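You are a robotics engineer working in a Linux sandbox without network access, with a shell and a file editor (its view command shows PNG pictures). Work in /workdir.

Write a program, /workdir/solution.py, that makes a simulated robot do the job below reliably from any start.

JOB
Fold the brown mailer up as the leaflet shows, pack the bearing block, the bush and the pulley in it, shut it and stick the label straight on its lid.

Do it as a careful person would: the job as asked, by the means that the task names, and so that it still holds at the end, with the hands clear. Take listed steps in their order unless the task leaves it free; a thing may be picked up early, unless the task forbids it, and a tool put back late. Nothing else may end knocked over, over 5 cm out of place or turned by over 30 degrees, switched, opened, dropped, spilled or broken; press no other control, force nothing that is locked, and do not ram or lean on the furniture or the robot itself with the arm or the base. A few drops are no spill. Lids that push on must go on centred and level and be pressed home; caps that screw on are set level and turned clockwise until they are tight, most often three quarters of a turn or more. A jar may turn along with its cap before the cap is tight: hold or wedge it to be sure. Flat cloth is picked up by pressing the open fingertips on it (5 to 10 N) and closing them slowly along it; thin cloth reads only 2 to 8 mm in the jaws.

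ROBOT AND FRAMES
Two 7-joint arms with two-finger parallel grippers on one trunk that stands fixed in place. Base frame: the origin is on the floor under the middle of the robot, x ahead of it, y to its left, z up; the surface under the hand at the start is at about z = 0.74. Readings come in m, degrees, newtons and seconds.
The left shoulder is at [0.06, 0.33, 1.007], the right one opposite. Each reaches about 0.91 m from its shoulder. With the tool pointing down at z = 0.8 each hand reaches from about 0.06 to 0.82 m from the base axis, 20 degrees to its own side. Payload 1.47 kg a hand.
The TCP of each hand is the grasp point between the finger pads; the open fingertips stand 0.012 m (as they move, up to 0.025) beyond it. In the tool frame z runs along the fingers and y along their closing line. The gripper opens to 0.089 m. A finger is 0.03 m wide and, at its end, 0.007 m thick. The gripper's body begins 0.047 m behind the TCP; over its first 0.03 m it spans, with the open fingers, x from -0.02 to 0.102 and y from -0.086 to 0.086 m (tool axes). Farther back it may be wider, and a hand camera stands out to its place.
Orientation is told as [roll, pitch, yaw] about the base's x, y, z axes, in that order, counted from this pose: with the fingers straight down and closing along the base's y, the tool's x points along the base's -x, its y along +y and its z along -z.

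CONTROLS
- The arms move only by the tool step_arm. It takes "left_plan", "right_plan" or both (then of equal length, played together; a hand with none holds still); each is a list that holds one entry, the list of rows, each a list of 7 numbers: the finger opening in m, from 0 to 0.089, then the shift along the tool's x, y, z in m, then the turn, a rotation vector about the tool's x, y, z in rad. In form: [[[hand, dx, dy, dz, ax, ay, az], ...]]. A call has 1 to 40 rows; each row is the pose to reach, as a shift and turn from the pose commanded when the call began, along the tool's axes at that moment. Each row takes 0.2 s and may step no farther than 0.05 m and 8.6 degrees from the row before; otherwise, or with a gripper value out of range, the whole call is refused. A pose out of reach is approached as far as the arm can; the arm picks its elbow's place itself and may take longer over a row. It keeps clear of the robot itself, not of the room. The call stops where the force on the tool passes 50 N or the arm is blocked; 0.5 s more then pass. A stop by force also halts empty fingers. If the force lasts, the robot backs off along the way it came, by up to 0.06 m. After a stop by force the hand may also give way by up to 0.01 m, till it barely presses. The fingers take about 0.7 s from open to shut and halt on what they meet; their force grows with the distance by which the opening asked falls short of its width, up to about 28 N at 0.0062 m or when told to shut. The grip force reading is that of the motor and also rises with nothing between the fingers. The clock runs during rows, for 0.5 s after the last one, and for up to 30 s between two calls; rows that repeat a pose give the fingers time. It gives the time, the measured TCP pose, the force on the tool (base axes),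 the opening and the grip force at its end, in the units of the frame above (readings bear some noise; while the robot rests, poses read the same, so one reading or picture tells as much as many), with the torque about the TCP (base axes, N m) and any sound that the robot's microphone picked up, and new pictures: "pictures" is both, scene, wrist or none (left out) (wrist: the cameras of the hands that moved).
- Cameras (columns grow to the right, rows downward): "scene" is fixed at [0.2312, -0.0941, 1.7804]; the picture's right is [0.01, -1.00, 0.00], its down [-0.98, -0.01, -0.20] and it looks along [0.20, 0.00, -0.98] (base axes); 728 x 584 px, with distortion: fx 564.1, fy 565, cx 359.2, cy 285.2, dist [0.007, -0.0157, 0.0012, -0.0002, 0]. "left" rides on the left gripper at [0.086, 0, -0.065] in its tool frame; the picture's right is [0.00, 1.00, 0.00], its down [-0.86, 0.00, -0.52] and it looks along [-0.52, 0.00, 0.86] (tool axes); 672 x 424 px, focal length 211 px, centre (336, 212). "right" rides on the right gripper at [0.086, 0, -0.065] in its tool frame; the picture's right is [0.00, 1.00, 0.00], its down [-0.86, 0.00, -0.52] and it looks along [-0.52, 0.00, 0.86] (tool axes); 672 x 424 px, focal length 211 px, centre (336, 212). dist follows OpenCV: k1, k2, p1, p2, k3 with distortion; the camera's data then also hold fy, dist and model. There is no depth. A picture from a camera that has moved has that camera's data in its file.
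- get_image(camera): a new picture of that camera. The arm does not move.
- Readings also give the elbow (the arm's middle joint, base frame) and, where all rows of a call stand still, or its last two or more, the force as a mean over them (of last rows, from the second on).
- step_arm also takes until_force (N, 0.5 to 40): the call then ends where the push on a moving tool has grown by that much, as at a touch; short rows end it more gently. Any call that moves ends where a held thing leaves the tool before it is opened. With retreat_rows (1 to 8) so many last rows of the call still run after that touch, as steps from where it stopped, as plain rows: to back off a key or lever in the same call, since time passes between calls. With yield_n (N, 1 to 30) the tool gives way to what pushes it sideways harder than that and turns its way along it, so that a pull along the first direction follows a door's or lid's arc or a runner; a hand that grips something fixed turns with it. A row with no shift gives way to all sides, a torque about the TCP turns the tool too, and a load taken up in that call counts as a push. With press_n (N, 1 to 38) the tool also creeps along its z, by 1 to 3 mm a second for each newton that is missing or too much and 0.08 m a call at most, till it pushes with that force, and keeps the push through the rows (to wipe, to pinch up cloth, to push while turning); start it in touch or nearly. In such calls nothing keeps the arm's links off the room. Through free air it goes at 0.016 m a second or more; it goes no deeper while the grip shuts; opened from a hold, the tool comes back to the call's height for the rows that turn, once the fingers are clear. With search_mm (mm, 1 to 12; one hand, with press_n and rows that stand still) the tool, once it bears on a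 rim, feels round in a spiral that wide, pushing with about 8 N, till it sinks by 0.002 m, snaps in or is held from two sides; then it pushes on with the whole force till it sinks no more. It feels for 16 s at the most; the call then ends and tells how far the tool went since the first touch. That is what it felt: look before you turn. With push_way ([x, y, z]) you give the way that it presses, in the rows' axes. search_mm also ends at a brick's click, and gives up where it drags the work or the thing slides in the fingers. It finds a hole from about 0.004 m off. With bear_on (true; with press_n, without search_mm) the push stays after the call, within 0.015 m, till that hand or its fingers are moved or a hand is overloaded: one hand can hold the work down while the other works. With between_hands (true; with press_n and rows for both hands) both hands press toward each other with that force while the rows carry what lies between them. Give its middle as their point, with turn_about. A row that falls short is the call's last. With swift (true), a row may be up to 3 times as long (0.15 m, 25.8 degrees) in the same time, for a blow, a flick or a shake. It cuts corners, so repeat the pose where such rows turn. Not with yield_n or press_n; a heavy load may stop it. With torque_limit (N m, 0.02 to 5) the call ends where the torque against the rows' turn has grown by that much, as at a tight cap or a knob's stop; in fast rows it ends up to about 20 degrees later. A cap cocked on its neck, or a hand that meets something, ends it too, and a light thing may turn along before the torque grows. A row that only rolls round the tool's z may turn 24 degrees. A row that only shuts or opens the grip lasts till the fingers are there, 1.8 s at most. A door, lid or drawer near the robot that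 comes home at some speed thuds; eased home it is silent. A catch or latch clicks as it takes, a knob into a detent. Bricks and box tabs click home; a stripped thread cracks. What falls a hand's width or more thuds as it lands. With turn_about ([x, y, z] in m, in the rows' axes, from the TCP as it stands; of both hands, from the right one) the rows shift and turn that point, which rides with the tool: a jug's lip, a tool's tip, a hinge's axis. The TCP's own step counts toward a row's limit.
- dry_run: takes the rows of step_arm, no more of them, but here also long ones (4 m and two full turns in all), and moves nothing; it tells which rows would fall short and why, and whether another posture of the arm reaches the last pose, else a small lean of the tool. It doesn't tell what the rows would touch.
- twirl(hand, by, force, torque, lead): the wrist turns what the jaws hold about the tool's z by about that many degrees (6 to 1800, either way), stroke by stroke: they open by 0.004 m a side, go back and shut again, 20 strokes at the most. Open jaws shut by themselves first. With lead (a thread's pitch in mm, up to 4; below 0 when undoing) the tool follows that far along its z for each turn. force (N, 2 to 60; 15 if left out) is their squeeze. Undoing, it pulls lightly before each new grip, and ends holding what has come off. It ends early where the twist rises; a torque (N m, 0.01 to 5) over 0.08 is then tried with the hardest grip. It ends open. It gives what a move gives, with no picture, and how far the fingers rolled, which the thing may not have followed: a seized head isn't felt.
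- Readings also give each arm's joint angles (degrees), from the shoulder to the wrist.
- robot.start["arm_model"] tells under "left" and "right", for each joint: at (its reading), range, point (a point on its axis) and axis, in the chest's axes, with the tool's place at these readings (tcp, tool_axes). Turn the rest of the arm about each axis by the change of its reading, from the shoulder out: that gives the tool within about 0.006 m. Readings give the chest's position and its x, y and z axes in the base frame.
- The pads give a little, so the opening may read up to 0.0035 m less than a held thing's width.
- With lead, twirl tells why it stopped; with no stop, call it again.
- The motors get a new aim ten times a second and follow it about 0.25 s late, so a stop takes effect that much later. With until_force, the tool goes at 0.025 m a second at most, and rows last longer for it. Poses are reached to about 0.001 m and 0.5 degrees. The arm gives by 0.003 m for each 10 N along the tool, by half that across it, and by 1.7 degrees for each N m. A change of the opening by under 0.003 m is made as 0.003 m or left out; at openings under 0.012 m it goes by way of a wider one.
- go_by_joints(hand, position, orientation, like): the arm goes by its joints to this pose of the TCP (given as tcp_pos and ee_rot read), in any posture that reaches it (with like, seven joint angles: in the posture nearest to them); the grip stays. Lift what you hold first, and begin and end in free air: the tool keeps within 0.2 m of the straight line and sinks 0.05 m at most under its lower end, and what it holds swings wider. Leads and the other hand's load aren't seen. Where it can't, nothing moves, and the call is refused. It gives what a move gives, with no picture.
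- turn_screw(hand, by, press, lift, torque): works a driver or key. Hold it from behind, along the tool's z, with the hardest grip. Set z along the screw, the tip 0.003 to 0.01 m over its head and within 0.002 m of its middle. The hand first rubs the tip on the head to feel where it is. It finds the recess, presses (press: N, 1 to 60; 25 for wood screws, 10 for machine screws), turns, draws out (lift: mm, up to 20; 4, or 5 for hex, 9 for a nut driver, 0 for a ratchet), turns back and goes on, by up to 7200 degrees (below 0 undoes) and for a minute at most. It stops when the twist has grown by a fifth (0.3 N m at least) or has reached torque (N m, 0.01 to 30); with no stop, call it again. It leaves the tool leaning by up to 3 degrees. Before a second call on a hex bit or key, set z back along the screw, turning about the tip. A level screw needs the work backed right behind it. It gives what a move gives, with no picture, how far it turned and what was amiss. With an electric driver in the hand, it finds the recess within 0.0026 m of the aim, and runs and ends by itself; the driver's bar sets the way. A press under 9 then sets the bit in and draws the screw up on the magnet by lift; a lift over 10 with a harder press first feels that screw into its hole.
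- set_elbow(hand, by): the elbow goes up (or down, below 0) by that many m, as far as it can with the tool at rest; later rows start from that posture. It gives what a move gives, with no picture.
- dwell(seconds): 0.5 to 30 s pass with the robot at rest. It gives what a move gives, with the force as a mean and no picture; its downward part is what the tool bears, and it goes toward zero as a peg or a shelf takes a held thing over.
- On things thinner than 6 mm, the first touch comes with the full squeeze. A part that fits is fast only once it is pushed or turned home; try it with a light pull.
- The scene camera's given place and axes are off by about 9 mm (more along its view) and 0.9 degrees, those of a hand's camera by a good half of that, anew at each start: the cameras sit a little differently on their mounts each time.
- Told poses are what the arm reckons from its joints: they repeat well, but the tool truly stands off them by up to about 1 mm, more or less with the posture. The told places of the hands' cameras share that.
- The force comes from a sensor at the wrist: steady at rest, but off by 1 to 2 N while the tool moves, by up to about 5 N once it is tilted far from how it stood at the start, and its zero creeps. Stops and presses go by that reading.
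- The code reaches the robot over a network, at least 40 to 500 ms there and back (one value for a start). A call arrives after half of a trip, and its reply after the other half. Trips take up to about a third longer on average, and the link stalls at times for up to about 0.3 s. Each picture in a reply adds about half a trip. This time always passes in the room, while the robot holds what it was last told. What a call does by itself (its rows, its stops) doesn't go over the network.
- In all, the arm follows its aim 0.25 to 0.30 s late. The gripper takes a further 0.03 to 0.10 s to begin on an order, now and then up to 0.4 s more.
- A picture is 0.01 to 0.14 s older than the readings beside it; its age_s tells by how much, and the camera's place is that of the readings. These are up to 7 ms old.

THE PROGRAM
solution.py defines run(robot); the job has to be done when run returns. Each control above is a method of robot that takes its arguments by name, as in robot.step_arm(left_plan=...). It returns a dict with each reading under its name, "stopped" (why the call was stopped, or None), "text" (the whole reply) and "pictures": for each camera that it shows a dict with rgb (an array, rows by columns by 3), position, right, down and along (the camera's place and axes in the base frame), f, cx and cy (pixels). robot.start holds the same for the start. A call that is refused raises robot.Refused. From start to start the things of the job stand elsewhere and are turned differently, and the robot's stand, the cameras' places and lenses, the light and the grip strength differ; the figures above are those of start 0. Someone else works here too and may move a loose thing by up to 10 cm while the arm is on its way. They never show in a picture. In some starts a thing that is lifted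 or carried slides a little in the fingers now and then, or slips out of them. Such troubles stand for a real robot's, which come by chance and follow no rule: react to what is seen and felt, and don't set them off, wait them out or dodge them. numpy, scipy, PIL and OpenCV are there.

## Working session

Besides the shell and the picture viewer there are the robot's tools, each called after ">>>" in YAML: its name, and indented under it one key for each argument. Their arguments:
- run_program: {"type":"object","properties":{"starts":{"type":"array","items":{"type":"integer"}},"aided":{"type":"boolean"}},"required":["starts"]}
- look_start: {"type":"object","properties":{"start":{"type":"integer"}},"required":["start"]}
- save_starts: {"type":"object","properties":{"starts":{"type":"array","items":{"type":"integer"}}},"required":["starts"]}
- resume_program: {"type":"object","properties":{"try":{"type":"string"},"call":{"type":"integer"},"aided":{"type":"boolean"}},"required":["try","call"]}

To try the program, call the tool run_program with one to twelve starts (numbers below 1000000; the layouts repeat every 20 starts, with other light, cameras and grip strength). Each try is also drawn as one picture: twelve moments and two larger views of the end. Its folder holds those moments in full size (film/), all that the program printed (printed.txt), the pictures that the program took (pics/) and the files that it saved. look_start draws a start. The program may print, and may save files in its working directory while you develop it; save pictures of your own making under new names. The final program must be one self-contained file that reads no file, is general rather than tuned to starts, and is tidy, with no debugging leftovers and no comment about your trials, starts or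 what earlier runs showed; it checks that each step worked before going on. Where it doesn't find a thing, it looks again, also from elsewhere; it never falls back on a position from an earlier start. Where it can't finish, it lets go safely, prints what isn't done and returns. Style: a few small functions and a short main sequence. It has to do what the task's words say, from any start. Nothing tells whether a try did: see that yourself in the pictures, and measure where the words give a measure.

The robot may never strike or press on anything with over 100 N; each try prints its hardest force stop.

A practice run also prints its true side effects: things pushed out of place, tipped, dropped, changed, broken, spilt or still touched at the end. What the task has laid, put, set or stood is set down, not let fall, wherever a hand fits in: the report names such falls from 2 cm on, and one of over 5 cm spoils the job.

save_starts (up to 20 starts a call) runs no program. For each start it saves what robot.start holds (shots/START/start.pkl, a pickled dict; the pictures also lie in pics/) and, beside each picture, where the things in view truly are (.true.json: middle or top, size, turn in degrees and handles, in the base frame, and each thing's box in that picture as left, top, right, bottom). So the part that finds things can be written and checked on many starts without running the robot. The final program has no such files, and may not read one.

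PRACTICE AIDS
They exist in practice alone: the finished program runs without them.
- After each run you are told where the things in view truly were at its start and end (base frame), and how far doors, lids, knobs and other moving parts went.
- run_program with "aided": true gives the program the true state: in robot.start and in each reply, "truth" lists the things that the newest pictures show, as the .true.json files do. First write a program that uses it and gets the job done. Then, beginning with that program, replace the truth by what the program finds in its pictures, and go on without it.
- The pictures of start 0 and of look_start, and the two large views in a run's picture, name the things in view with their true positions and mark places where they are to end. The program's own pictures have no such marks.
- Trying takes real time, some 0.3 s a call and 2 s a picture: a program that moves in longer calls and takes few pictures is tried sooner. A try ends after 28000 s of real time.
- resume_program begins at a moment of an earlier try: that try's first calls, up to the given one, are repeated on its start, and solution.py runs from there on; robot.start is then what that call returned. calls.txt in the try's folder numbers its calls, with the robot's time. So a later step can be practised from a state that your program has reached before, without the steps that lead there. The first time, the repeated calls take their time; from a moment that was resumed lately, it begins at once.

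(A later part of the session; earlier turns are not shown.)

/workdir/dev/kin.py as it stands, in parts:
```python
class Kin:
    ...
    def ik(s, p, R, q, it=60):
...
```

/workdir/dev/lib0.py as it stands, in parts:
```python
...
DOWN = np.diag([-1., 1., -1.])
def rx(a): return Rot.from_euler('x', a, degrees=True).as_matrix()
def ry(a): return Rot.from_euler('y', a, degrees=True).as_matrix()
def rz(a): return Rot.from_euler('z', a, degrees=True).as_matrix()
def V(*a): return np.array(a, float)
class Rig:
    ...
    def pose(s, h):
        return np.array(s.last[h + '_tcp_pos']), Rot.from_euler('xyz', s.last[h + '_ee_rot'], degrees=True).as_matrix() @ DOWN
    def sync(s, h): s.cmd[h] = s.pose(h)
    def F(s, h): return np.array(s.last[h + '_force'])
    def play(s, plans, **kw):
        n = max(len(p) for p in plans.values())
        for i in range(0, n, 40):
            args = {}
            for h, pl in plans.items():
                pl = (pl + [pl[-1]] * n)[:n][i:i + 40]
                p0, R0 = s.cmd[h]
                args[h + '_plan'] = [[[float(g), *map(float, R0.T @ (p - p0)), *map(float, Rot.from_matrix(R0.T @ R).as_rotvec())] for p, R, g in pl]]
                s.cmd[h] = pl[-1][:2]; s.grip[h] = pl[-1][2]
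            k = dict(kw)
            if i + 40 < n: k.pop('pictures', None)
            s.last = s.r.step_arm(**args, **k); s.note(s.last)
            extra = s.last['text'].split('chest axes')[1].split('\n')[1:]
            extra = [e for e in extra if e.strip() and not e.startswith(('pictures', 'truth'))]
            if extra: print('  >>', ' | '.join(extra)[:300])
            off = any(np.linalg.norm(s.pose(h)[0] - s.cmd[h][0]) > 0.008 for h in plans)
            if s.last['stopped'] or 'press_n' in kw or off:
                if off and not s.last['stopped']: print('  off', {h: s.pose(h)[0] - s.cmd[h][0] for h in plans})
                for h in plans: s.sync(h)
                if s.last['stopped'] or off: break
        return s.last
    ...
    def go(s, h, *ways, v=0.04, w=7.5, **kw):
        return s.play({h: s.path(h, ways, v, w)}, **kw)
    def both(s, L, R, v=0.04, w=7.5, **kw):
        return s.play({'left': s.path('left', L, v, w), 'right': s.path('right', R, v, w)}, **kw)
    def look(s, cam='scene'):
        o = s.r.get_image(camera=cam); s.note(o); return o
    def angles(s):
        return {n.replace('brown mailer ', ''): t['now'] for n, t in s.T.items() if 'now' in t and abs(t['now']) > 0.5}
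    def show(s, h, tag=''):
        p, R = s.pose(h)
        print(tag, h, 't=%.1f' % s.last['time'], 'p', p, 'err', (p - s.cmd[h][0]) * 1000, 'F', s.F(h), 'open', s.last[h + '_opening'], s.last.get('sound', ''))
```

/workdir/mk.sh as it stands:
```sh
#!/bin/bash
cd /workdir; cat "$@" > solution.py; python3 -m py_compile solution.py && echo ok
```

>>> run_program:
  starts: [17]
  aided: true

```text
start 17: the program ran to its end; ended at 61 s after 17 calls; force stops 0; side effects: ship box left side is still touched; ship box left inner is still touched; picture: runs/005_start17/film.png
truly, at the start (base frame, m): brown mailer middle [0.473, 0.022, 0.741], turned -86.0 degrees; bearing block middle [0.496, 0.302, 0.748], turned 92.0 degrees; brown mailer inside top [0.477, 0.022, 0.743], turned -86.0 degrees; bush middle [0.608, 0.188, 0.748], turned 167.0 degrees; pulley middle [0.346, 0.29, 0.748], turned -176.0 degrees; label middle [0.515, -0.321, 0.815], turned -123.0 degrees; brown mailer left inner wall middle [0.457, 0.22, 0.741], turned to 0.0 degrees (shut 90.0, open 0.0); brown mailer right outer wall middle [0.483, -0.108, 0.741], turned to -0.0 degrees (shut 90.0, open 0.0); brown mailer left wall top middle [0.46, 0.186, 0.741], turned to 0.0 degrees (shut 90.0, open 0.0); brown mailer right wall top middle [0.486, -0.142, 0.741], turned to 0.0 degrees (shut 90.0, open 0.0); brown mailer right back ear middle [0.566, -0.09, 0.741], turned to 0.0 degrees (shut 90.0, open 0.0); brown mailer left front ear middle [0.38, 0.134, 0.741], turned to -0.0 degrees (shut 90.0, open 0.0); brown mailer left outer wall middle [0.463, 0.152, 0.741], turned to -0.0 degrees (shut 90.0, open 0.0); brown mailer right inner wall middle [0.489, -0.177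, 0.741], turned to 0.0 degrees (shut 90.0, open 0.0); brown mailer right front ear middle [0.398, -0.103, 0.741], turned to -0.0 degrees (shut 90.0, open 0.0); brown mailer back wall middle [0.558, 0.029, 0.741], turned to -0.0 degrees (shut 90.0, open 0.0)
truly, at the end (base frame, m): brown mailer middle [0.476, 0.021, 0.742], turned -85.0 degrees; bearing block middle [0.496, 0.302, 0.748], turned 92.0 degrees; brown mailer inside top [0.48, 0.022, 0.743], turned -85.0 degrees; bush middle [0.608, 0.188, 0.748], turned 167.0 degrees; pulley middle [0.346, 0.29, 0.748], turned -176.0 degrees; label middle [0.515, -0.321, 0.815], turned -123.0 degrees; brown mailer left outer wall middle [0.465, 0.151, 0.741], turned to 0.0 degrees (shut 90.0, open 0.0); brown mailer left wall top middle [0.462, 0.186, 0.741], turned to -0.6 degrees (shut 90.0, open 0.0); brown mailer left inner wall middle [0.459, 0.22, 0.741], turned to 0.6 degrees (shut 90.0, open 0.0); brown mailer left back ear middle [0.549, 0.147, 0.742], turned to 0.7 degrees (shut 90.0, open 0.0); brown mailer left front ear middle [0.382, 0.133, 0.742], turned to 0.7 degrees (shut 90.0, open 0.0); brown mailer front wall middle [0.391, 0.014, 0.742], turned to 0.7 degrees (shut 90.0, open 0.0); brown mailer right front ear middle [0.402, -0.104, 0.742], turned to -0.0 degrees (shut 90.0, open 0.0); brown mailer back wall middle [0.561, 0.029, 0.742], turned to 0.0 degrees (shut 90.0, open 0.0); brown mailer left lid wing middle [0.635, 0.146, 0.742], turned to 1.0 degrees (shut 90.0, open 0.0); brown mailer right outer wall middle [0.487, -0.108, 0.742], turned to 0.1 degrees (shut 90.0, open 0.0)
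truly, parts that move: brown mailer left inner wall turns from 90 (shut) to 0 (open) degrees: 0 at the start, 0 to 0.6 on the way, 0.6 at the end; brown mailer right outer wall turns from 90 (shut) to 0 (open) degrees: -0 at the start, -0.1 to 0.1 on the way, 0.1 at the end; brown mailer left wall top turns from 90 (shut) to 0 (open) degrees: 0 at the start, -0.6 to 0 on the way, -0.6 at the end; brown mailer right wall top turns from 90 (shut) to 0 (open) degrees: 0 at the start, -0.1 to 0 on the way, -0.1 at the end; brown mailer right back ear turns from 90 (shut) to 0 (open) degrees: 0 at the start, 0 to 0 on the way, 0 at the end; brown mailer left front ear turns from 90 (shut) to 0 (open) degrees: -0 at the start, -0 to 4.5 on the way, 0.7 at the end; brown mailer left outer wall turns from 90 (shut) to 0 (open) degrees: -0 at the start, -0 to 5.2 on the way, 0 at the end; brown mailer right inner wall turns from 90 (shut) to 0 (open) degrees: 0 at the start, 0 to 0 on the way, 0 at the end
as far along as the tool got
card left t=5.0 p [0.4627 0.1618 0.7616] err [0. 0. 0.] F [-0.3 -0.1  0.7] open 0.07 
card left t=6.5 p [0.4627 0.1601 0.7594] err [0. 0. 0.] F [-6.8  2.7 25.5] open 0.0745 
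near right t=7.8 p [ 0.3439 -0.0385  0.7652] err [-0.3279 -0.4437 -0.1   ] F [0.1 0.2 0.1] open 0.0 
edge right t=9.0 p [ 0.3474 -0.0388  0.7649] err [0. 0. 0.] F [-3.2 -1.5  0.8] open 0.0 
[  50.9849 -129.8943   24.9   ]
up right t=11.7 p [ 0.3494 -0.0383  0.7846] err [0. 0. 0.] F [-3.5 -0.4 -1. ] open 0.0 
[  50.6398 -127.8619   44.6   ] {'left inner wall': 0.6, 'left front ear': 4.5, 'left outer wall': 5.2, 'front wall': 4.0, 'left back ear': 4.8, 'left lid wing': 3.3}
a=30 right t=13.9 p [ 0.3544 -0.0374  0.7964] err [ 1.5073 -0.0105  1.1   ] F [ 0.1  0.1 -0.3] open 0.0 
    [0.09, 0.06, -0.24] {'left inner wall': 0.6, 'left wall top': -0.6, 'left front ear': 0.8, 'front wall': 0.8, 'left back ear': 0.8, 'left lid wing': 1.0} [0.476, 0.022, 0.742]
a=45 right t=16.0 p [ 0.3643 -0.0365  0.8072] err [1.7347 0.1453 1.1023] F [-0.3  0.1  0. ] open 0.0 
    [-0.24, 0.07, 0.0] {'left inner wall': 0.6, 'left wall top': -0.6, 'left front ear': 0.8, 'front wall': 0.8, 'left back ear': 0.8, 'left lid wing': 1.0} [0.476, 0.022, 0.742]
a=60 right t=18.2 p [ 0.3771 -0.0359  0.8151] err [ 1.7631 -0.2374  1.2404] F [-0.3 -0.1  0.1] open 0.0 
    [-0.23, -0.09, 0.08] {'left inner wall': 0.6, 'left wall top': -0.6, 'left front ear': 0.8, 'front wall': 0.8, 'left back ear': 0.8, 'left lid wing': 1.0} [0.476, 0.022, 0.742]
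a=75 right t=20.4 p [ 0.392  -0.0344  0.8214] err [1.6629 0.1084 1.2467] F [ 0.   0.1 -0.1] open 0.0 
    [0.03, 0.04, -0.04] {'left inner wall': 0.6, 'left wall top': -0.6, 'left front ear': 0.8, 'front wall': 0.8, 'left back ear': 0.8, 'left lid wing': 1.0} [0.476, 0.022, 0.742]
a=90 right t=22.5 p [ 0.4079 -0.0331  0.8234] err [1.3563 0.1613 1.1   ] F [-0.2  0.1 -0.1] open 0.0 
    [-0.08, -0.01, -0.12] {'left inner wall': 0.6, 'left wall top': -0.6, 'left front ear': 0.8, 'front wall': 0.8, 'left back ear': 0.8, 'left lid wing': 1.0} [0.476, 0.022, 0.742]
{'left inner wall': 0.6, 'left wall top': -0.6, 'left front ear': 0.8, 'front wall': 0.8, 'left back ear': 0.8, 'left lid wing': 1.0}
{'left inner wall': 0.6, 'left wall top': -0.6, 'left front ear': 0.8, 'front wall': 0.8, 'left back ear': 0.8, 'left lid wing': 1.0}
{'left inner wall': 0.6, 'left wall top': -0.6, 'left front ear': 0.7, 'front wall': 0.7, 'left back ear': 0.7, 'left lid wing': 1.0}
```

```bash
cd /workdir; cat >> dev/kin.py <<'E'
def natural(K, h, p, R, swing=0.0):
    sg = -1 if h == 'left' else 1
    w = p - R[:, 2] * 0.25 - K.pt[0]
    best = None
    for j7 in (-150, -90, 0, 90, 150):
        q = K.ik(p, R, np.r_[sg * (np.arctan2(w[1], w[0])), np.radians([10, 0, 100, 0, 70, j7])], 100)
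        if q is not None:
            cost = q[2] ** 2 + q[4] ** 2 + 0.05 * q[6] ** 2
            if best is None or cost < best[0]: best = cost, q
    return best and best[1]
def jump(g, h, p, R):
    if not hasattr(g, 'K'): g.K = {k: Kin(g.r.start['arm_model'][k], np.array(g.r.start['chest position'])) for k in ('left', 'right')}
    q = natural(g.K[h], h, p, R)
    g.last = g.r.go_by_joints(hand=h, position=list(map(float, p)), orientation=list(map(float, Rot.from_matrix(R @ DOWN).as_euler('xyz', degrees=True))), like=list(map(float, np.degrees(q))))
    g.sync(h); print('jump', h, np.degrees(q).round(), g.last[h + '_joint angles'], g.last['stopped'])
E
cat > dev/e2.py <<'E'
def run(robot):
    g = Rig(robot)
    m = g.T['brown mailer']; c = V(*m['centre']); c[2] = 0.74; yaw = -85.6; M = rz(yaw)
    W = lambda x, y, z: c + M @ V(x, y, z) / 1000
    Y = rz(yaw + 90) @ DOWN
    TIP = 24.5
    H = (None, None)
    g.go('right', (V(0.45, -0.12, 0.97), DOWN, 0.0))
    jump(g, 'left', V(0.45, 0.25, 1.0), rz(-90) @ DOWN)
    g.go('left', (V(0.53, 0.03, 0.97), rz(-90) @ ry(-55) @ DOWN, 0.089), pictures='wrist')
    g.go('right', (None, rz(-90) @ DOWN)); g.look('left')
    g.go('right', (None, None, 0.089), H, H, H); g.look('left')
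    g.go('right', (None, DOWN, 0.0))
    g.go('left', (V(0.45, 0.15, 0.95), rz(-90) @ DOWN, 0.07))
    YL = rz(yaw) @ ry(-20) @ DOWN
    g.both([(W(-70, 10, 100), YL, 0.06)], [(W(50, -145, 100), Y, 0.0)])
    g.both([(W(-70, 10, TIP + 12), YL, 0.06)], [(W(50, -140, TIP + 0.8), Y, 0.0)])
    g.go('left', (W(-70, 10, TIP - 12), None), v=0.002, until_force=2); g.show('left', 'card')
    g.go('left', H, H, H, H, press_n=20, bear_on=True, push_way=list(map(float, YL.T @ V(0, 0, -1)))); g.show('left', 'card')
    g.go('right', (W(50, -133, TIP + 0.8), None), H, H); g.show('right', 'near')
    way = list(map(float, Y.T @ M @ V(0, 1, 0)))
    def loc(): return M.T @ (g.pose('right')[0] - c) * 1000
    g.go('right', H, H, H, press_n=4, push_way=way); g.show('right', 'edge'); print(loc())
    g.go('right', (g.cmd['right'][0] + V(0, 0, 0.02), None), v=0.002, press_n=4, push_way=way, pictures='wrist'); g.show('right', 'up'); print(loc(), g.angles())
    def arc(a):
        L = 63
        return W(50, -54 - 15 - L * np.cos(np.radians(a)) - 1.5 * np.sin(np.radians(a)), TIP + 0.8 + L * np.sin(np.radians(a)) - max(0, min(a - 20, 40)) * 0.25)
    a0 = 20
    for a in (30, 45, 60, 75, 90):
        g.go('right', *[(arc(b), None) for b in np.linspace(a0, a, 5)[1:]], H, H, H, pictures='wrist'); a0 = a
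        g.show('right', 'a=%d' % a); print('   ', g.last.get('right_mean force'), g.angles(), g.T['brown mailer']['centre'])
    g.go('right', (W(50, -160, 90), None), pictures='wrist'); print(g.angles())
    robot.dwell(seconds=5); g.look('right'); print(g.angles())
    robot.dwell(seconds=30); g.look('right'); print(g.angles())
E
./mk.sh dev/lib0.py dev/kin.py dev/e2.py
```

```text
ok
```

>>> run_program:
  starts: [17]
  aided: true

```text
start 17: the program ran to its end; ended at 80 s after 26 calls; force stops 0; side effects: ship box is still touched; picture: runs/006_start17/film.png
truly, at the start (base frame, m): brown mailer middle [0.473, 0.022, 0.741], turned -86.0 degrees; bearing block middle [0.496, 0.302, 0.748], turned 92.0 degrees; brown mailer inside top [0.477, 0.022, 0.743], turned -86.0 degrees; bush middle [0.608, 0.188, 0.748], turned 167.0 degrees; pulley middle [0.346, 0.29, 0.748], turned -176.0 degrees; label middle [0.515, -0.321, 0.815], turned -123.0 degrees; brown mailer left inner wall middle [0.457, 0.22, 0.741], turned to 0.0 degrees (shut 90.0, open 0.0); brown mailer right outer wall middle [0.483, -0.108, 0.741], turned to -0.0 degrees (shut 90.0, open 0.0); brown mailer left wall top middle [0.46, 0.186, 0.741], turned to 0.0 degrees (shut 90.0, open 0.0); brown mailer right wall top middle [0.486, -0.142, 0.741], turned to 0.0 degrees (shut 90.0, open 0.0); brown mailer right back ear middle [0.566, -0.09, 0.741], turned to 0.0 degrees (shut 90.0, open 0.0); brown mailer left front ear middle [0.38, 0.134, 0.741], turned to -0.0 degrees (shut 90.0, open 0.0); brown mailer left outer wall middle [0.463, 0.152, 0.741], turned to -0.0 degrees (shut 90.0, open 0.0); brown mailer right inner wall middle [0.489, -0.177,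 0.741], turned to 0.0 degrees (shut 90.0, open 0.0); brown mailer right front ear middle [0.398, -0.103, 0.741], turned to -0.0 degrees (shut 90.0, open 0.0); brown mailer back wall middle [0.558, 0.029, 0.741], turned to -0.0 degrees (shut 90.0, open 0.0)
truly, at the end (base frame, m): brown mailer middle [0.476, 0.022, 0.741], turned -85.0 degrees; bearing block middle [0.496, 0.302, 0.748], turned 92.0 degrees; brown mailer inside top [0.48, 0.022, 0.743], turned -85.0 degrees; bush middle [0.608, 0.189, 0.748], turned 167.0 degrees; pulley middle [0.346, 0.29, 0.748], turned -176.0 degrees; label middle [0.515, -0.321, 0.815], turned -123.0 degrees; brown mailer left outer wall middle [0.465, 0.151, 0.742], turned to 0.0 degrees (shut 90.0, open 0.0); brown mailer left back ear middle [0.55, 0.147, 0.742], turned to 0.0 degrees (shut 90.0, open 0.0); brown mailer left wall top middle [0.462, 0.186, 0.742], turned to -0.0 degrees (shut 90.0, open 0.0); brown mailer back wall middle [0.561, 0.029, 0.741], turned to 0.0 degrees (shut 90.0, open 0.0); brown mailer left front ear middle [0.382, 0.133, 0.742], turned to 0.0 degrees (shut 90.0, open 0.0); brown mailer front wall middle [0.391, 0.014, 0.742], turned to 0.7 degrees (shut 90.0, open 0.0); brown mailer left inner wall middle [0.459, 0.22, 0.742], turned to -0.0 degrees (shut 90.0, open 0.0); brown mailer right front ear middle [0.402, -0.104, 0.742], turned to 0.0 degrees (shut 90.0, open 0.0); brown mailer left lid wing middle [0.635, 0.146, 0.742], turned to 0.0 degrees (shut 90.0, open 0.0); brown mailer lid middle [0.645, 0.036, 0.742], turned to -0.0 degrees (shut 90.0, open 0.0)
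truly, parts that move: brown mailer left inner wall turns from 90 (shut) to 0 (open) degrees: 0 at the start, 0 to 0 on the way, -0 at the end; brown mailer right outer wall turns from 90 (shut) to 0 (open) degrees: -0 at the start, -0 to -0 on the way, -0 at the end; brown mailer left wall top turns from 90 (shut) to 0 (open) degrees: 0 at the start, 0 to 0 on the way, -0 at the end; brown mailer right wall top turns from 90 (shut) to 0 (open) degrees: 0 at the start, 0 to 0 on the way, 0 at the end; brown mailer right back ear turns from 90 (shut) to 0 (open) degrees: 0 at the start, 0 to 0 on the way, 0 at the end; brown mailer left front ear turns from 90 (shut) to 0 (open) degrees: -0 at the start, -0 to -0 on the way, 0 at the end; brown mailer left outer wall turns from 90 (shut) to 0 (open) degrees: -0 at the start, -0 to -0 on the way, 0 at the end; brown mailer right inner wall turns from 90 (shut) to 0 (open) degrees: 0 at the start, 0 to 0 on the way, 0 at the end
jump left [ 11. -15.   1. 127.   0.  68. 101.] [11.4, -14.9, 0.3, 127.0, 0.0, 67.9, 101.6] None
  >> stopped in row 7 (left hand): the force on the tool changed by as much as was asked; the commanded pose now lies on the row's line, as far along as the tool got
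card left t=24.7 p [0.477  0.0924 0.7677] err [0. 0. 0.] F [ 0.7 -0.1  0.7] open 0.06 
card left t=26.2 p [0.4783 0.092  0.7664] err [0. 0. 0.] F [-5.1  2.2 20.3] open 0.0627 
near right t=27.5 p [ 0.3438 -0.0379  0.7658] err [-0.4279  0.1563  0.5   ] F [ 0.   0.1 -0.3] open 0.0 
edge right t=28.8 p [ 0.3476 -0.0384  0.765 ] err [0. 0. 0.] F [-3.  -0.6  0.6] open 0.0 
[  50.6014 -129.6642   25.    ]
  off {'right': array([0.0107, 0.0012, 0.0002])}
up right t=31.4 p [ 0.3583 -0.0372  0.7852] err [0. 0. 0.] F [-0.2  0.  -0.3] open 0.0 
[  50.2259 -118.9037   45.2   ] {'front wall': 0.7}
a=30 right t=33.6 p [ 0.3527 -0.0372  0.7944] err [-0.1927  0.1895  0.1   ] F [ 0.2  0.1 -0.2] open 0.0 
    [0.2, 0.11, -0.09] {'front wall': 0.7} [0.475, 0.022, 0.741]
a=45 right t=35.7 p [ 0.3622 -0.0364  0.8038] err [-0.3653  0.2453  0.2023] F [-0.2  0.  -0.2] open 0.0 
    [-0.22, -0.04, -0.14] {'front wall': 0.7} [0.475, 0.022, 0.741]
a=60 right t=37.8 p [ 0.375  -0.0357  0.8096] err [-0.3369 -0.0374 -0.2596] F [-0.2  0.  -0.2] open 0.0 
    [-0.11, 0.07, -0.21] {'front wall': 0.7} [0.475, 0.022, 0.741]
a=75 right t=40.0 p [ 0.3904 -0.0344  0.816 ] err [ 0.0629  0.1084 -0.1533] F [-0.3  0.1 -0.1] open 0.0 
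    [-0.2, 0.04, -0.03] {'front wall': 0.7} [0.476, 0.022, 0.741]
a=90 right t=42.1 p [ 0.406  -0.0336  0.8185] err [-0.5437 -0.3387  0.2   ] F [-0.2 -0.1 -0.2] open 0.0 
    [-0.21, 0.03, -0.25] {'front wall': 0.7} [0.476, 0.022, 0.741]
{'front wall': 0.7}
{'front wall': 0.7}
{'front wall': 0.7}
```

```bash
cd /workdir; cat > mont.py <<'E'
import sys,glob
from PIL import Image
# usage: mont.py cols scale files...
cols=int(sys.argv[1]); sc=float(sys.argv[2]); ims=[]
for f in sys.argv[3:]:
    box=None
    if ':' in f: f,b=f.split(':'); box=tuple(map(int,b.split(',')))
    for ff in sorted(glob.glob(f)):
        im=Image.open(ff).convert('RGB')
        if box: im=im.crop(box)
        ims.append(im.resize((int(im.width*sc),int(im.height*sc)),Image.LANCZOS))
w=max(i.width for i in ims); h=max(i.height for i in ims)
W=Image.new('RGB',(w*cols,h*((len(ims)+cols-1)//cols)))
for i,im in enumerate(ims): W.paste(im,((i%cols)*w,(i//cols)*h))
W.save('/workdir/pics/a.png'); print(W.size,len(ims))
E
ls runs/006_start17/pics/*.png; python3 mont.py 2 1.2 'runs/006_start17/pics/00[1-9]_left.png' 'runs/006_start17/pics/01[0-2]_left.png' $(ls runs/006_start17/pics/0*_right.png | sed -n 2p)
```

```text
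runs/006_start17/pics/000_left.png
runs/006_start17/pics/000_right.png
runs/006_start17/pics/000_scene.png
runs/006_start17/pics/004_left.png
runs/006_start17/pics/007_left.png
runs/006_start17/pics/009_left.png
runs/006_start17/pics/021_right.png
runs/006_start17/pics/022_right.png
runs/006_start17/pics/023_right.png
runs/006_start17/pics/025_right.png
runs/006_start17/pics/026_right.png
runs/006_start17/pics/027_right.png
runs/006_start17/pics/029_right.png
runs/006_start17/pics/032_right.png
runs/006_start17/pics/035_right.png
(1612, 1016) 4
```

View /workdir/pics/a.png

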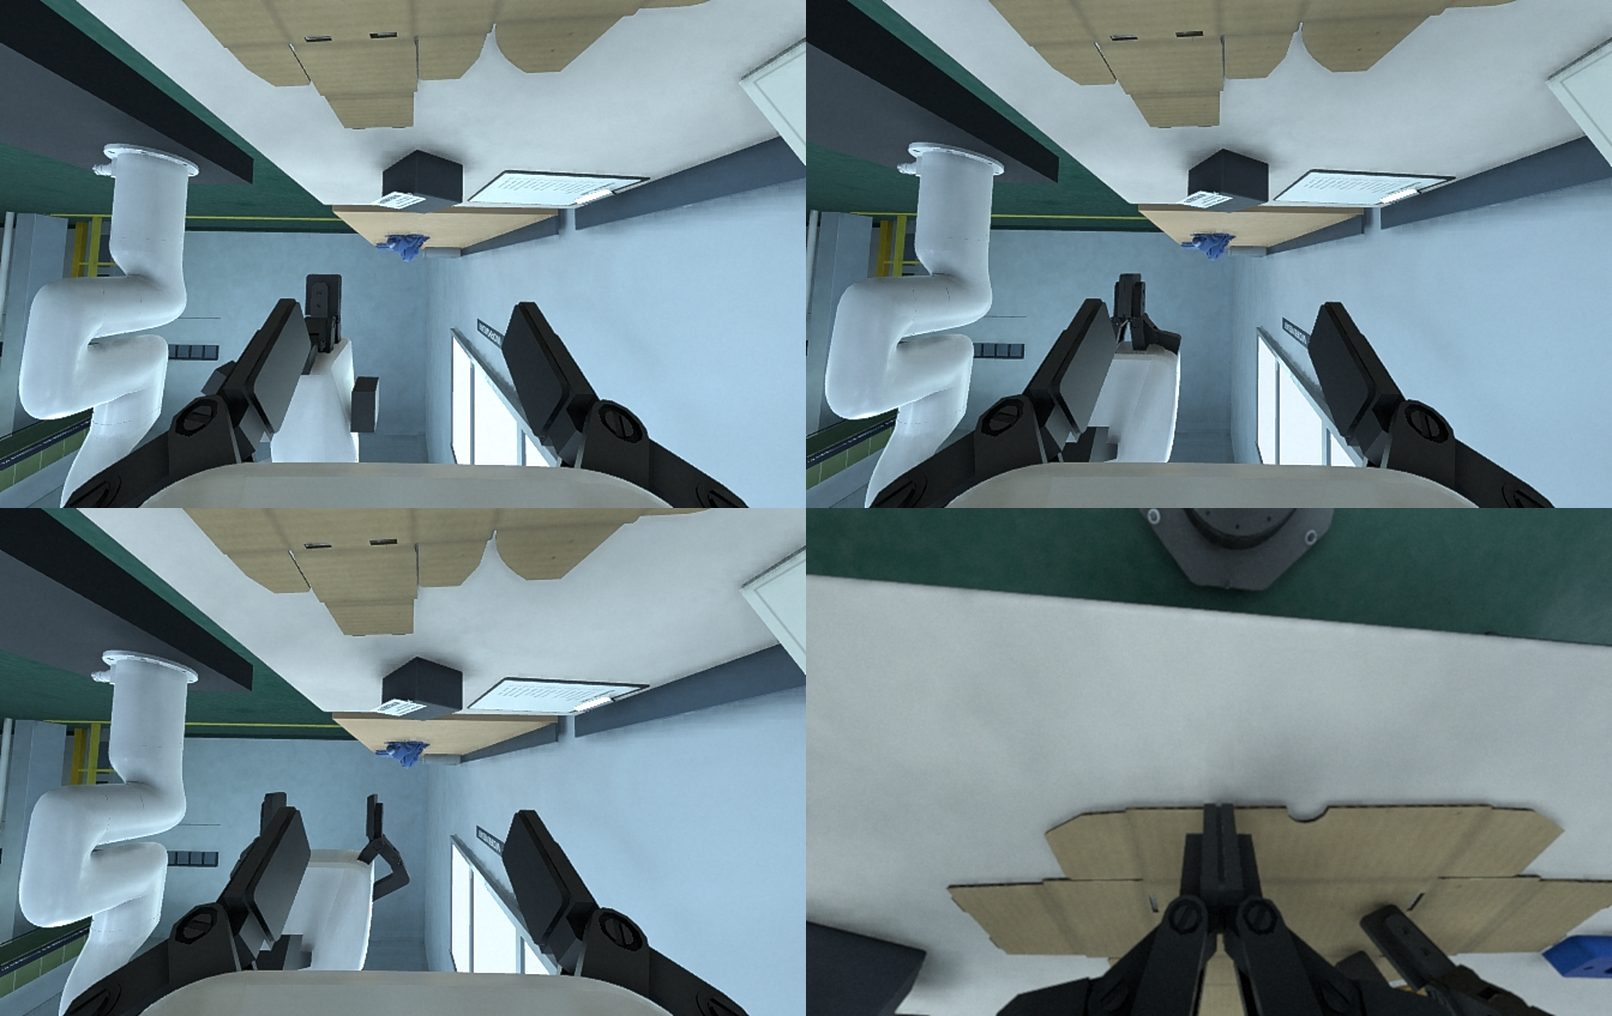

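```bash
cd /workdir; python3 mont.py 3 5 runs/006_start17/pics/004_left.png:220,215,340,365 runs/006_start17/pics/007_left.png:220,215,340,365 runs/006_start17/pics/009_left.png:260,215,380,365 runs/006_start17/pics/021_right.png:285,230,405,380 runs/006_start17/pics/007_left.png:150,240,270,390 runs/006_start17/pics/007_left.png:410,240,530,390; cat runs/006_start17/calls.txt | tr '\n' ';'; cat runs/006_start17/pics/007_left.json
```

```text
(1800, 1500) 6
1 1.2 s step_arm;2 6.8 s go_by_joints;3 9.0 s step_arm;4 12.2 s step_arm;5 12.3 s get_image;6 14.4 s step_arm;7 14.5 s get_image;8 17.7 s step_arm;9 20.0 s step_arm;10 21.6 s step_arm;11 22.7 s step_arm;12 24.7 s step_arm;13 26.2 s step_arm;14 27.5 s step_arm;15 28.8 s step_arm;16 31.4 s step_arm;17 33.6 s step_arm;18 35.7 s step_arm;19 37.8 s step_arm;20 40.0 s step_arm;21 42.1 s step_arm;22 43.6 s step_arm;23 49.3 s dwell;24 49.5 s get_image;25 80.2 s dwell;26 80.3 s get_image;{"position": [0.5293, 0.1323, 0.936], "right": [1.0, 0.0043, -0.0034], "down": [0.0037, -0.0643, 0.9979], "along": [0.004, -0.9979, -0.0643], "f": 211.1, "cx": 336.0, "cy": 212.0, "age_s": 0.097}
```

View /workdir/pics/a.png

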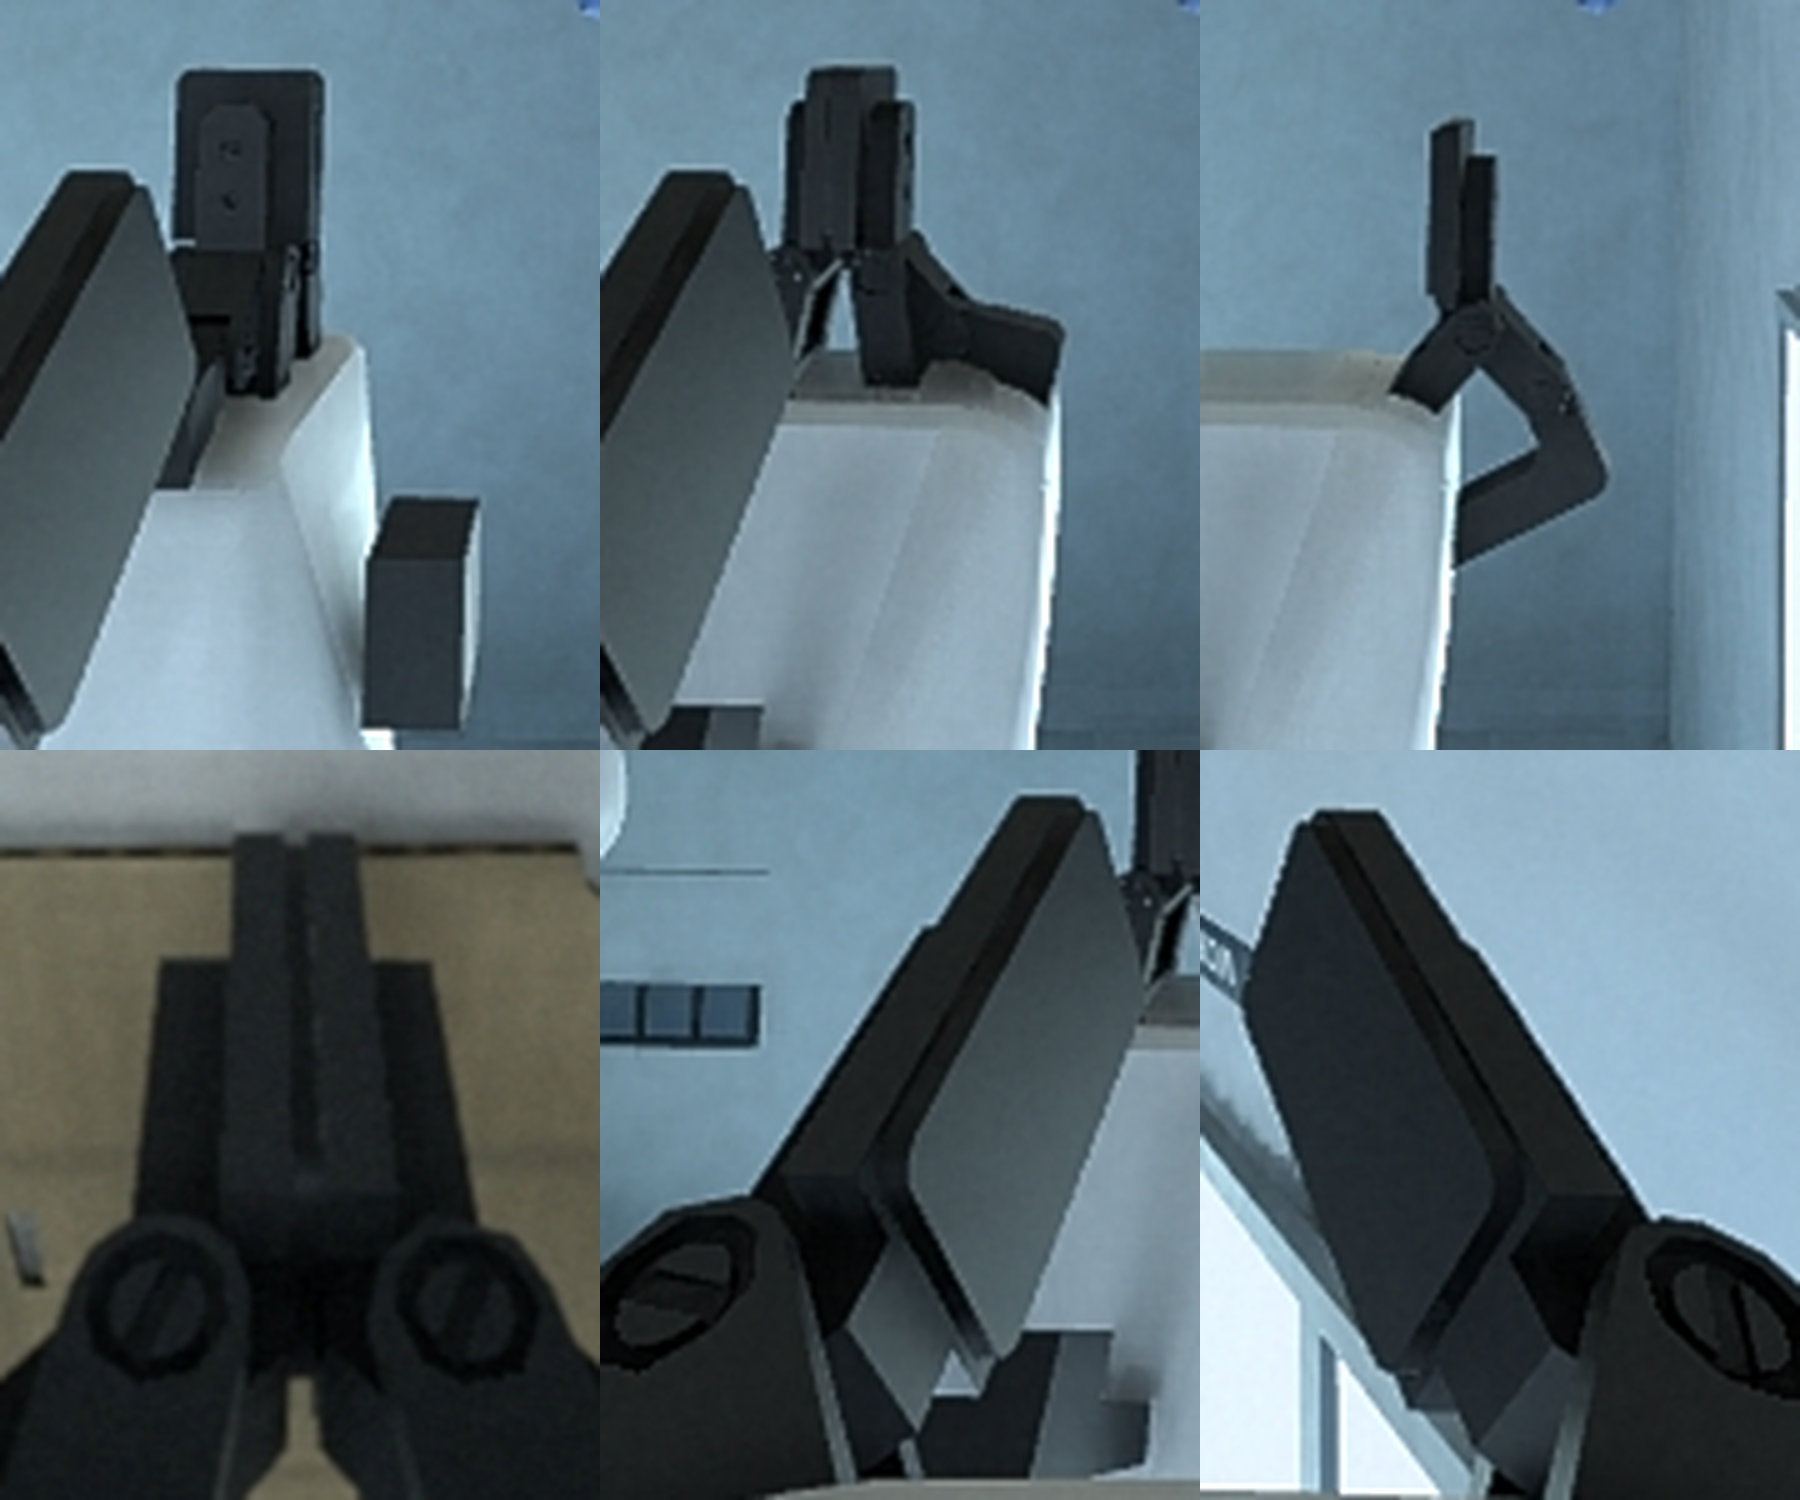

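```bash
cd /workdir; cat > dev/e3.py <<'E'
def run(robot):
    g = Rig(robot)
    m = g.T['brown mailer']; c = V(*m['centre']); c[2] = 0.74; yaw = -85.6; M = rz(yaw)
    W = lambda x, y, z: c + M @ V(x, y, z) / 1000
    H = (None, None)
    TIP = 24.5
    g.both([(V(0.45, 0.25, 1.0), DOWN)], [(V(0.45, -0.25, 1.0), DOWN)])
    jump(g, 'left', V(0.45, 0.25, 1.0), rz(-90) @ DOWN)
    jump(g, 'right', V(0.45, -0.25, 1.0), rz(90) @ DOWN)
    YL = rz(yaw) @ ry(-25) @ DOWN
    def hook(y, z, tilt, op=0.07, tip=21.0):
        R = M @ rx(tilt) @ rz(180) @ DOWN
        return W(50, y, z) + M @ rx(tilt) @ V(0, op / 2, tip / 1000), R, op
    g.both([(W(-70, 25, 100), YL, 0.03)], [hook(-130, 80, 10)])
    g.both([(W(-70, 25, TIP + 12), YL, 0.03)], [hook(-130, 10, 10)])
    g.go('left', (W(-70, 25, TIP - 12), None), v=0.002, until_force=2); g.show('left', 'card')
    g.go('left', H, H, H, H, press_n=20, bear_on=True, push_way=list(map(float, YL.T @ V(0, 0, -1)))); g.show('left', 'card')
    g.go('right', hook(-130, -6, 10), v=0.002, until_force=2); g.show('right', 'table')
    def loc(): return M.T @ (g.pose('right')[0] - c) * 1000 - rx(10) @ V(0, 35, 21)
    print(loc()); z0 = loc()[2]
    g.go('right', hook(-119, z0 + 0.3, 10), H); g.show('right', 'near')
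    way = list(map(float, g.cmd['right'][1].T @ M @ V(0, 1, 0)))
    g.go('right', H, H, H, press_n=5, push_way=way); g.show('right', 'edge'); print(loc())
    for i in range(5):
        g.go('right', (g.cmd['right'][0] + V(0, 0, 0.004), None), v=0.002, press_n=5, push_way=way, pictures='wrist'); g.show('right', 'up'); print(loc(), g.angles())
E
./mk.sh dev/lib0.py dev/kin.py dev/e3.py
```

```text
ok
```

>>> run_program:
  starts: [17]
  aided: true

```text
start 17: the program ran to its end; ended at 30 s after 15 calls; force stops 0; side effects: ship box is still touched; picture: runs/007_start17/film.png
truly, at the start (base frame, m): brown mailer middle [0.473, 0.022, 0.741], turned -86.0 degrees; bearing block middle [0.496, 0.302, 0.748], turned 92.0 degrees; brown mailer inside top [0.477, 0.022, 0.743], turned -86.0 degrees; bush middle [0.608, 0.188, 0.748], turned 167.0 degrees; pulley middle [0.346, 0.29, 0.748], turned -176.0 degrees; label middle [0.515, -0.321, 0.815], turned -123.0 degrees; brown mailer left inner wall middle [0.457, 0.22, 0.741], turned to 0.0 degrees (shut 90.0, open 0.0); brown mailer right outer wall middle [0.483, -0.108, 0.741], turned to -0.0 degrees (shut 90.0, open 0.0); brown mailer left wall top middle [0.46, 0.186, 0.741], turned to 0.0 degrees (shut 90.0, open 0.0); brown mailer right wall top middle [0.486, -0.142, 0.741], turned to 0.0 degrees (shut 90.0, open 0.0); brown mailer right back ear middle [0.566, -0.09, 0.741], turned to 0.0 degrees (shut 90.0, open 0.0); brown mailer left front ear middle [0.38, 0.134, 0.741], turned to -0.0 degrees (shut 90.0, open 0.0); brown mailer left outer wall middle [0.463, 0.152, 0.741], turned to -0.0 degrees (shut 90.0, open 0.0); brown mailer right inner wall middle [0.489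, -0.177, 0.741], turned to 0.0 degrees (shut 90.0, open 0.0); brown mailer right front ear middle [0.398, -0.103, 0.741], turned to -0.0 degrees (shut 90.0, open 0.0); brown mailer back wall middle [0.558, 0.029, 0.741], turned to -0.0 degrees (shut 90.0, open 0.0)
truly, at the end (base frame, m): brown mailer middle [0.474, 0.022, 0.741], turned -85.0 degrees; bearing block middle [0.496, 0.302, 0.748], turned 92.0 degrees; brown mailer inside top [0.478, 0.022, 0.743], turned -85.0 degrees; bush middle [0.608, 0.188, 0.748], turned 167.0 degrees; pulley middle [0.346, 0.29, 0.748], turned -176.0 degrees; label middle [0.515, -0.321, 0.815], turned -123.0 degrees; brown mailer front wall middle [0.389, 0.015, 0.742], turned to 0.0 degrees (shut 90.0, open 0.0); brown mailer left outer wall middle [0.464, 0.151, 0.741], turned to 0.0 degrees (shut 90.0, open 0.0); brown mailer left back ear middle [0.549, 0.147, 0.741], turned to 0.0 degrees (shut 90.0, open 0.0); brown mailer right front ear middle [0.4, -0.104, 0.742], turned to -0.0 degrees (shut 90.0, open 0.0); brown mailer back wall middle [0.56, 0.028, 0.741], turned to 0.0 degrees (shut 90.0, open 0.0); brown mailer left wall top middle [0.461, 0.186, 0.742], turned to -0.0 degrees (shut 90.0, open 0.0); brown mailer right outer wall middle [0.485, -0.108, 0.742], turned to 0.1 degrees (shut 90.0, open 0.0); brown mailer left front ear middle [0.381, 0.133, 0.742], turned to 0.0 degrees (shut 90.0, open 0.0); brown mailer left inner wall middle [0.458, 0.22, 0.742], turned to -0.0 degrees (shut 90.0, open 0.0); brown mailer right wall top middle [0.487, -0.143, 0.742], turned to 0.0 degrees (shut 90.0, open 0.0)
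truly, parts that move: brown mailer left inner wall turns from 90 (shut) to 0 (open) degrees: 0 at the start, 0 to 0 on the way, -0 at the end; brown mailer right outer wall turns from 90 (shut) to 0 (open) degrees: -0 at the start, -0 to 0.1 on the way, 0.1 at the end; brown mailer left wall top turns from 90 (shut) to 0 (open) degrees: 0 at the start, 0 to 0 on the way, -0 at the end; brown mailer right wall top turns from 90 (shut) to 0 (open) degrees: 0 at the start, 0 to 0 on the way, 0 at the end; brown mailer right back ear turns from 90 (shut) to 0 (open) degrees: 0 at the start, 0 to 0 on the way, 0 at the end; brown mailer left front ear turns from 90 (shut) to 0 (open) degrees: -0 at the start, -0 to -0 on the way, 0 at the end; brown mailer left outer wall turns from 90 (shut) to 0 (open) degrees: -0 at the start, -0 to -0 on the way, 0 at the end; brown mailer right inner wall turns from 90 (shut) to 0 (open) degrees: 0 at the start, 0 to 0 on the way, 0 at the end
jump left [ 11. -15.   1. 127.   0.  68. 101.] [13.6, -14.9, -1.9, 126.9, -0.4, 68.0, 101.9] None
jump right [ 11. -15.   1. 127.   0.  68. 101.] [10.0, -14.9, 1.3, 127.0, 0.4, 67.9, 101.3] None
  >> stopped in row 4 (left hand): the force on the tool changed by as much as was asked; the commanded pose now lies on the row's line, as far along as the tool got
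card left t=18.4 p [0.4931 0.0942 0.7718] err [0. 0. 0.] F [ 0.8 -0.5  1. ] open 0.0296 
card left t=19.9 p [0.4942 0.0939 0.7711] err [0. 0. 0.] F [-5.   2.1 19.9] open 0.0313 
  >> stopped in row 8 (right hand): the force on the tool changed by as much as was asked; the commanded pose now lies on the row's line, as far along as the tool got
table right t=22.2 p [ 0.3771 -0.0357  0.7655] err [0. 0. 0.] F [ 0.2 -0.1  0.1] open 0.07 
[  50.1726 -130.8657   -1.2586]
near right t=23.2 p [ 0.389  -0.0349  0.7659] err [ 0.0825 -0.2824  0.1   ] F [-0.2 -0.3 -0.4] open 0.07 
edge right t=24.5 p [ 0.395  -0.0345  0.767 ] err [0. 0. 0.] F [-1.4 -1.2  3.1] open 0.0704 
[  50.3494 -112.9264    0.2414]
up right t=25.6 p [ 0.3964 -0.0347  0.7698] err [0. 0. 0.] F [ 0.2  0.  -0.3] open 0.07 
[  50.6562 -111.5459    3.0414] {}
up right t=26.7 p [ 0.4009 -0.0344  0.7735] err [0. 0. 0.] F [ 0.2 -0.1  0. ] open 0.07 
[  50.7023 -107.0361    6.7414] {}
up right t=27.9 p [ 0.4052 -0.0335  0.7777] err [0. 0. 0.] F [ 0.1 -0.1  0. ] open 0.07 
[  50.1349 -102.6797   10.9414] {}
up right t=29.0 p [ 0.4099 -0.0335  0.7818] err [0. 0. 0.] F [ 0.  -0.3 -0.3] open 0.07 
[ 50.4955 -97.9936  15.0414] {}
up right t=30.1 p [ 0.4139 -0.0331  0.7853] err [0. 0. 0.] F [-0.1 -0.1 -0.2] open 0.07 
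[ 50.4035 -93.9747  18.5414] {}
```

```bash
cd /workdir; cat runs/007_start17/calls.txt | tr '\n' ';'; cat > dev/e4.py <<'E'
def run(robot):
    g = Rig(robot)
    c = V(0.474, 0.022, 0.74); yaw = -85.4; M = rz(yaw)
    W = lambda x, y, z: c + M @ V(x, y, z) / 1000
    H = (None, None)
    def trial(name, R, off, op, f):
        # off: contact point in tool frame (mm)
        P = lambda y, z: (W(50, y, z) - R @ off / 1000, R, op)
        loc = lambda: (M.T @ (g.pose('right')[0] + R @ off / 1000 - c) * 1000).round(1)
        g.sync('right')
        g.go('right', (g.cmd['right'][0] + M @ V(0, -0.02, 0.0), None), (g.cmd['right'][0] + M @ V(0, -0.03, 0.02), None), P(-135, 25), H, H, P(-125, 6))
        g.go('right', P(-125, -8), v=0.002, until_force=2); z0 = loc()[2]
        g.go('right', P(-125, z0 - 0.2), P(-119, z0 - 0.2), H, v=0.003); print(name, 'z0', z0, loc(), M.T @ g.F('right'))
        way = list(map(float, R.T @ M @ V(0, 1, 0)))
        g.go('right', H, H, H, H, press_n=f, push_way=way); print('  edge', loc(), M.T @ g.F('right'))
        for i in range(2):
            g.go('right', (g.cmd['right'][0] + V(0, 0, 0.005), None), v=0.0025, press_n=f, push_way=way, pictures='wrist'); print('  up', loc(), M.T @ g.F('right'), g.angles())
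    B = M @ rz(180) @ DOWN
    g.go('right', (g.cmd['right'][0] + V(0, 0, 0.02), None))
    trial('pad3', M @ rx(3) @ rz(180) @ DOWN, V(0, 42.5, 15), 0.085, 5)
    trial('outer', B, V(0, -7, 24.5), 0.0, 5)
    trial('outer5', M @ rx(-8) @ rz(180) @ DOWN, V(0, -7, 24.5), 0.0, 5)
    trial('narrow', M @ rz(90) @ DOWN, V(-15, 0, 24.5), 0.0, 8)
    trial('narrow-shovel', M @ rx(3) @ rz(90) @ DOWN, V(-15, 0, 24.5), 0.0, 8)
E
sed -i "s/if extra: print/if extra and 'as much as was asked' not in extra[0]: print/" dev/lib0.py
./mk.sh dev/lib0.py dev/kin.py dev/e4.py
```

```text
1 1.7 s step_arm;2 7.3 s go_by_joints;3 13.4 s go_by_joints;4 15.8 s step_arm;5 16.9 s step_arm;6 18.4 s step_arm;7 19.9 s step_arm;8 22.2 s step_arm;9 23.2 s step_arm;10 24.5 s step_arm;11 25.6 s step_arm;12 26.7 s step_arm;13 27.9 s step_arm;14 29.0 s step_arm;15 30.1 s step_arm;ok
```

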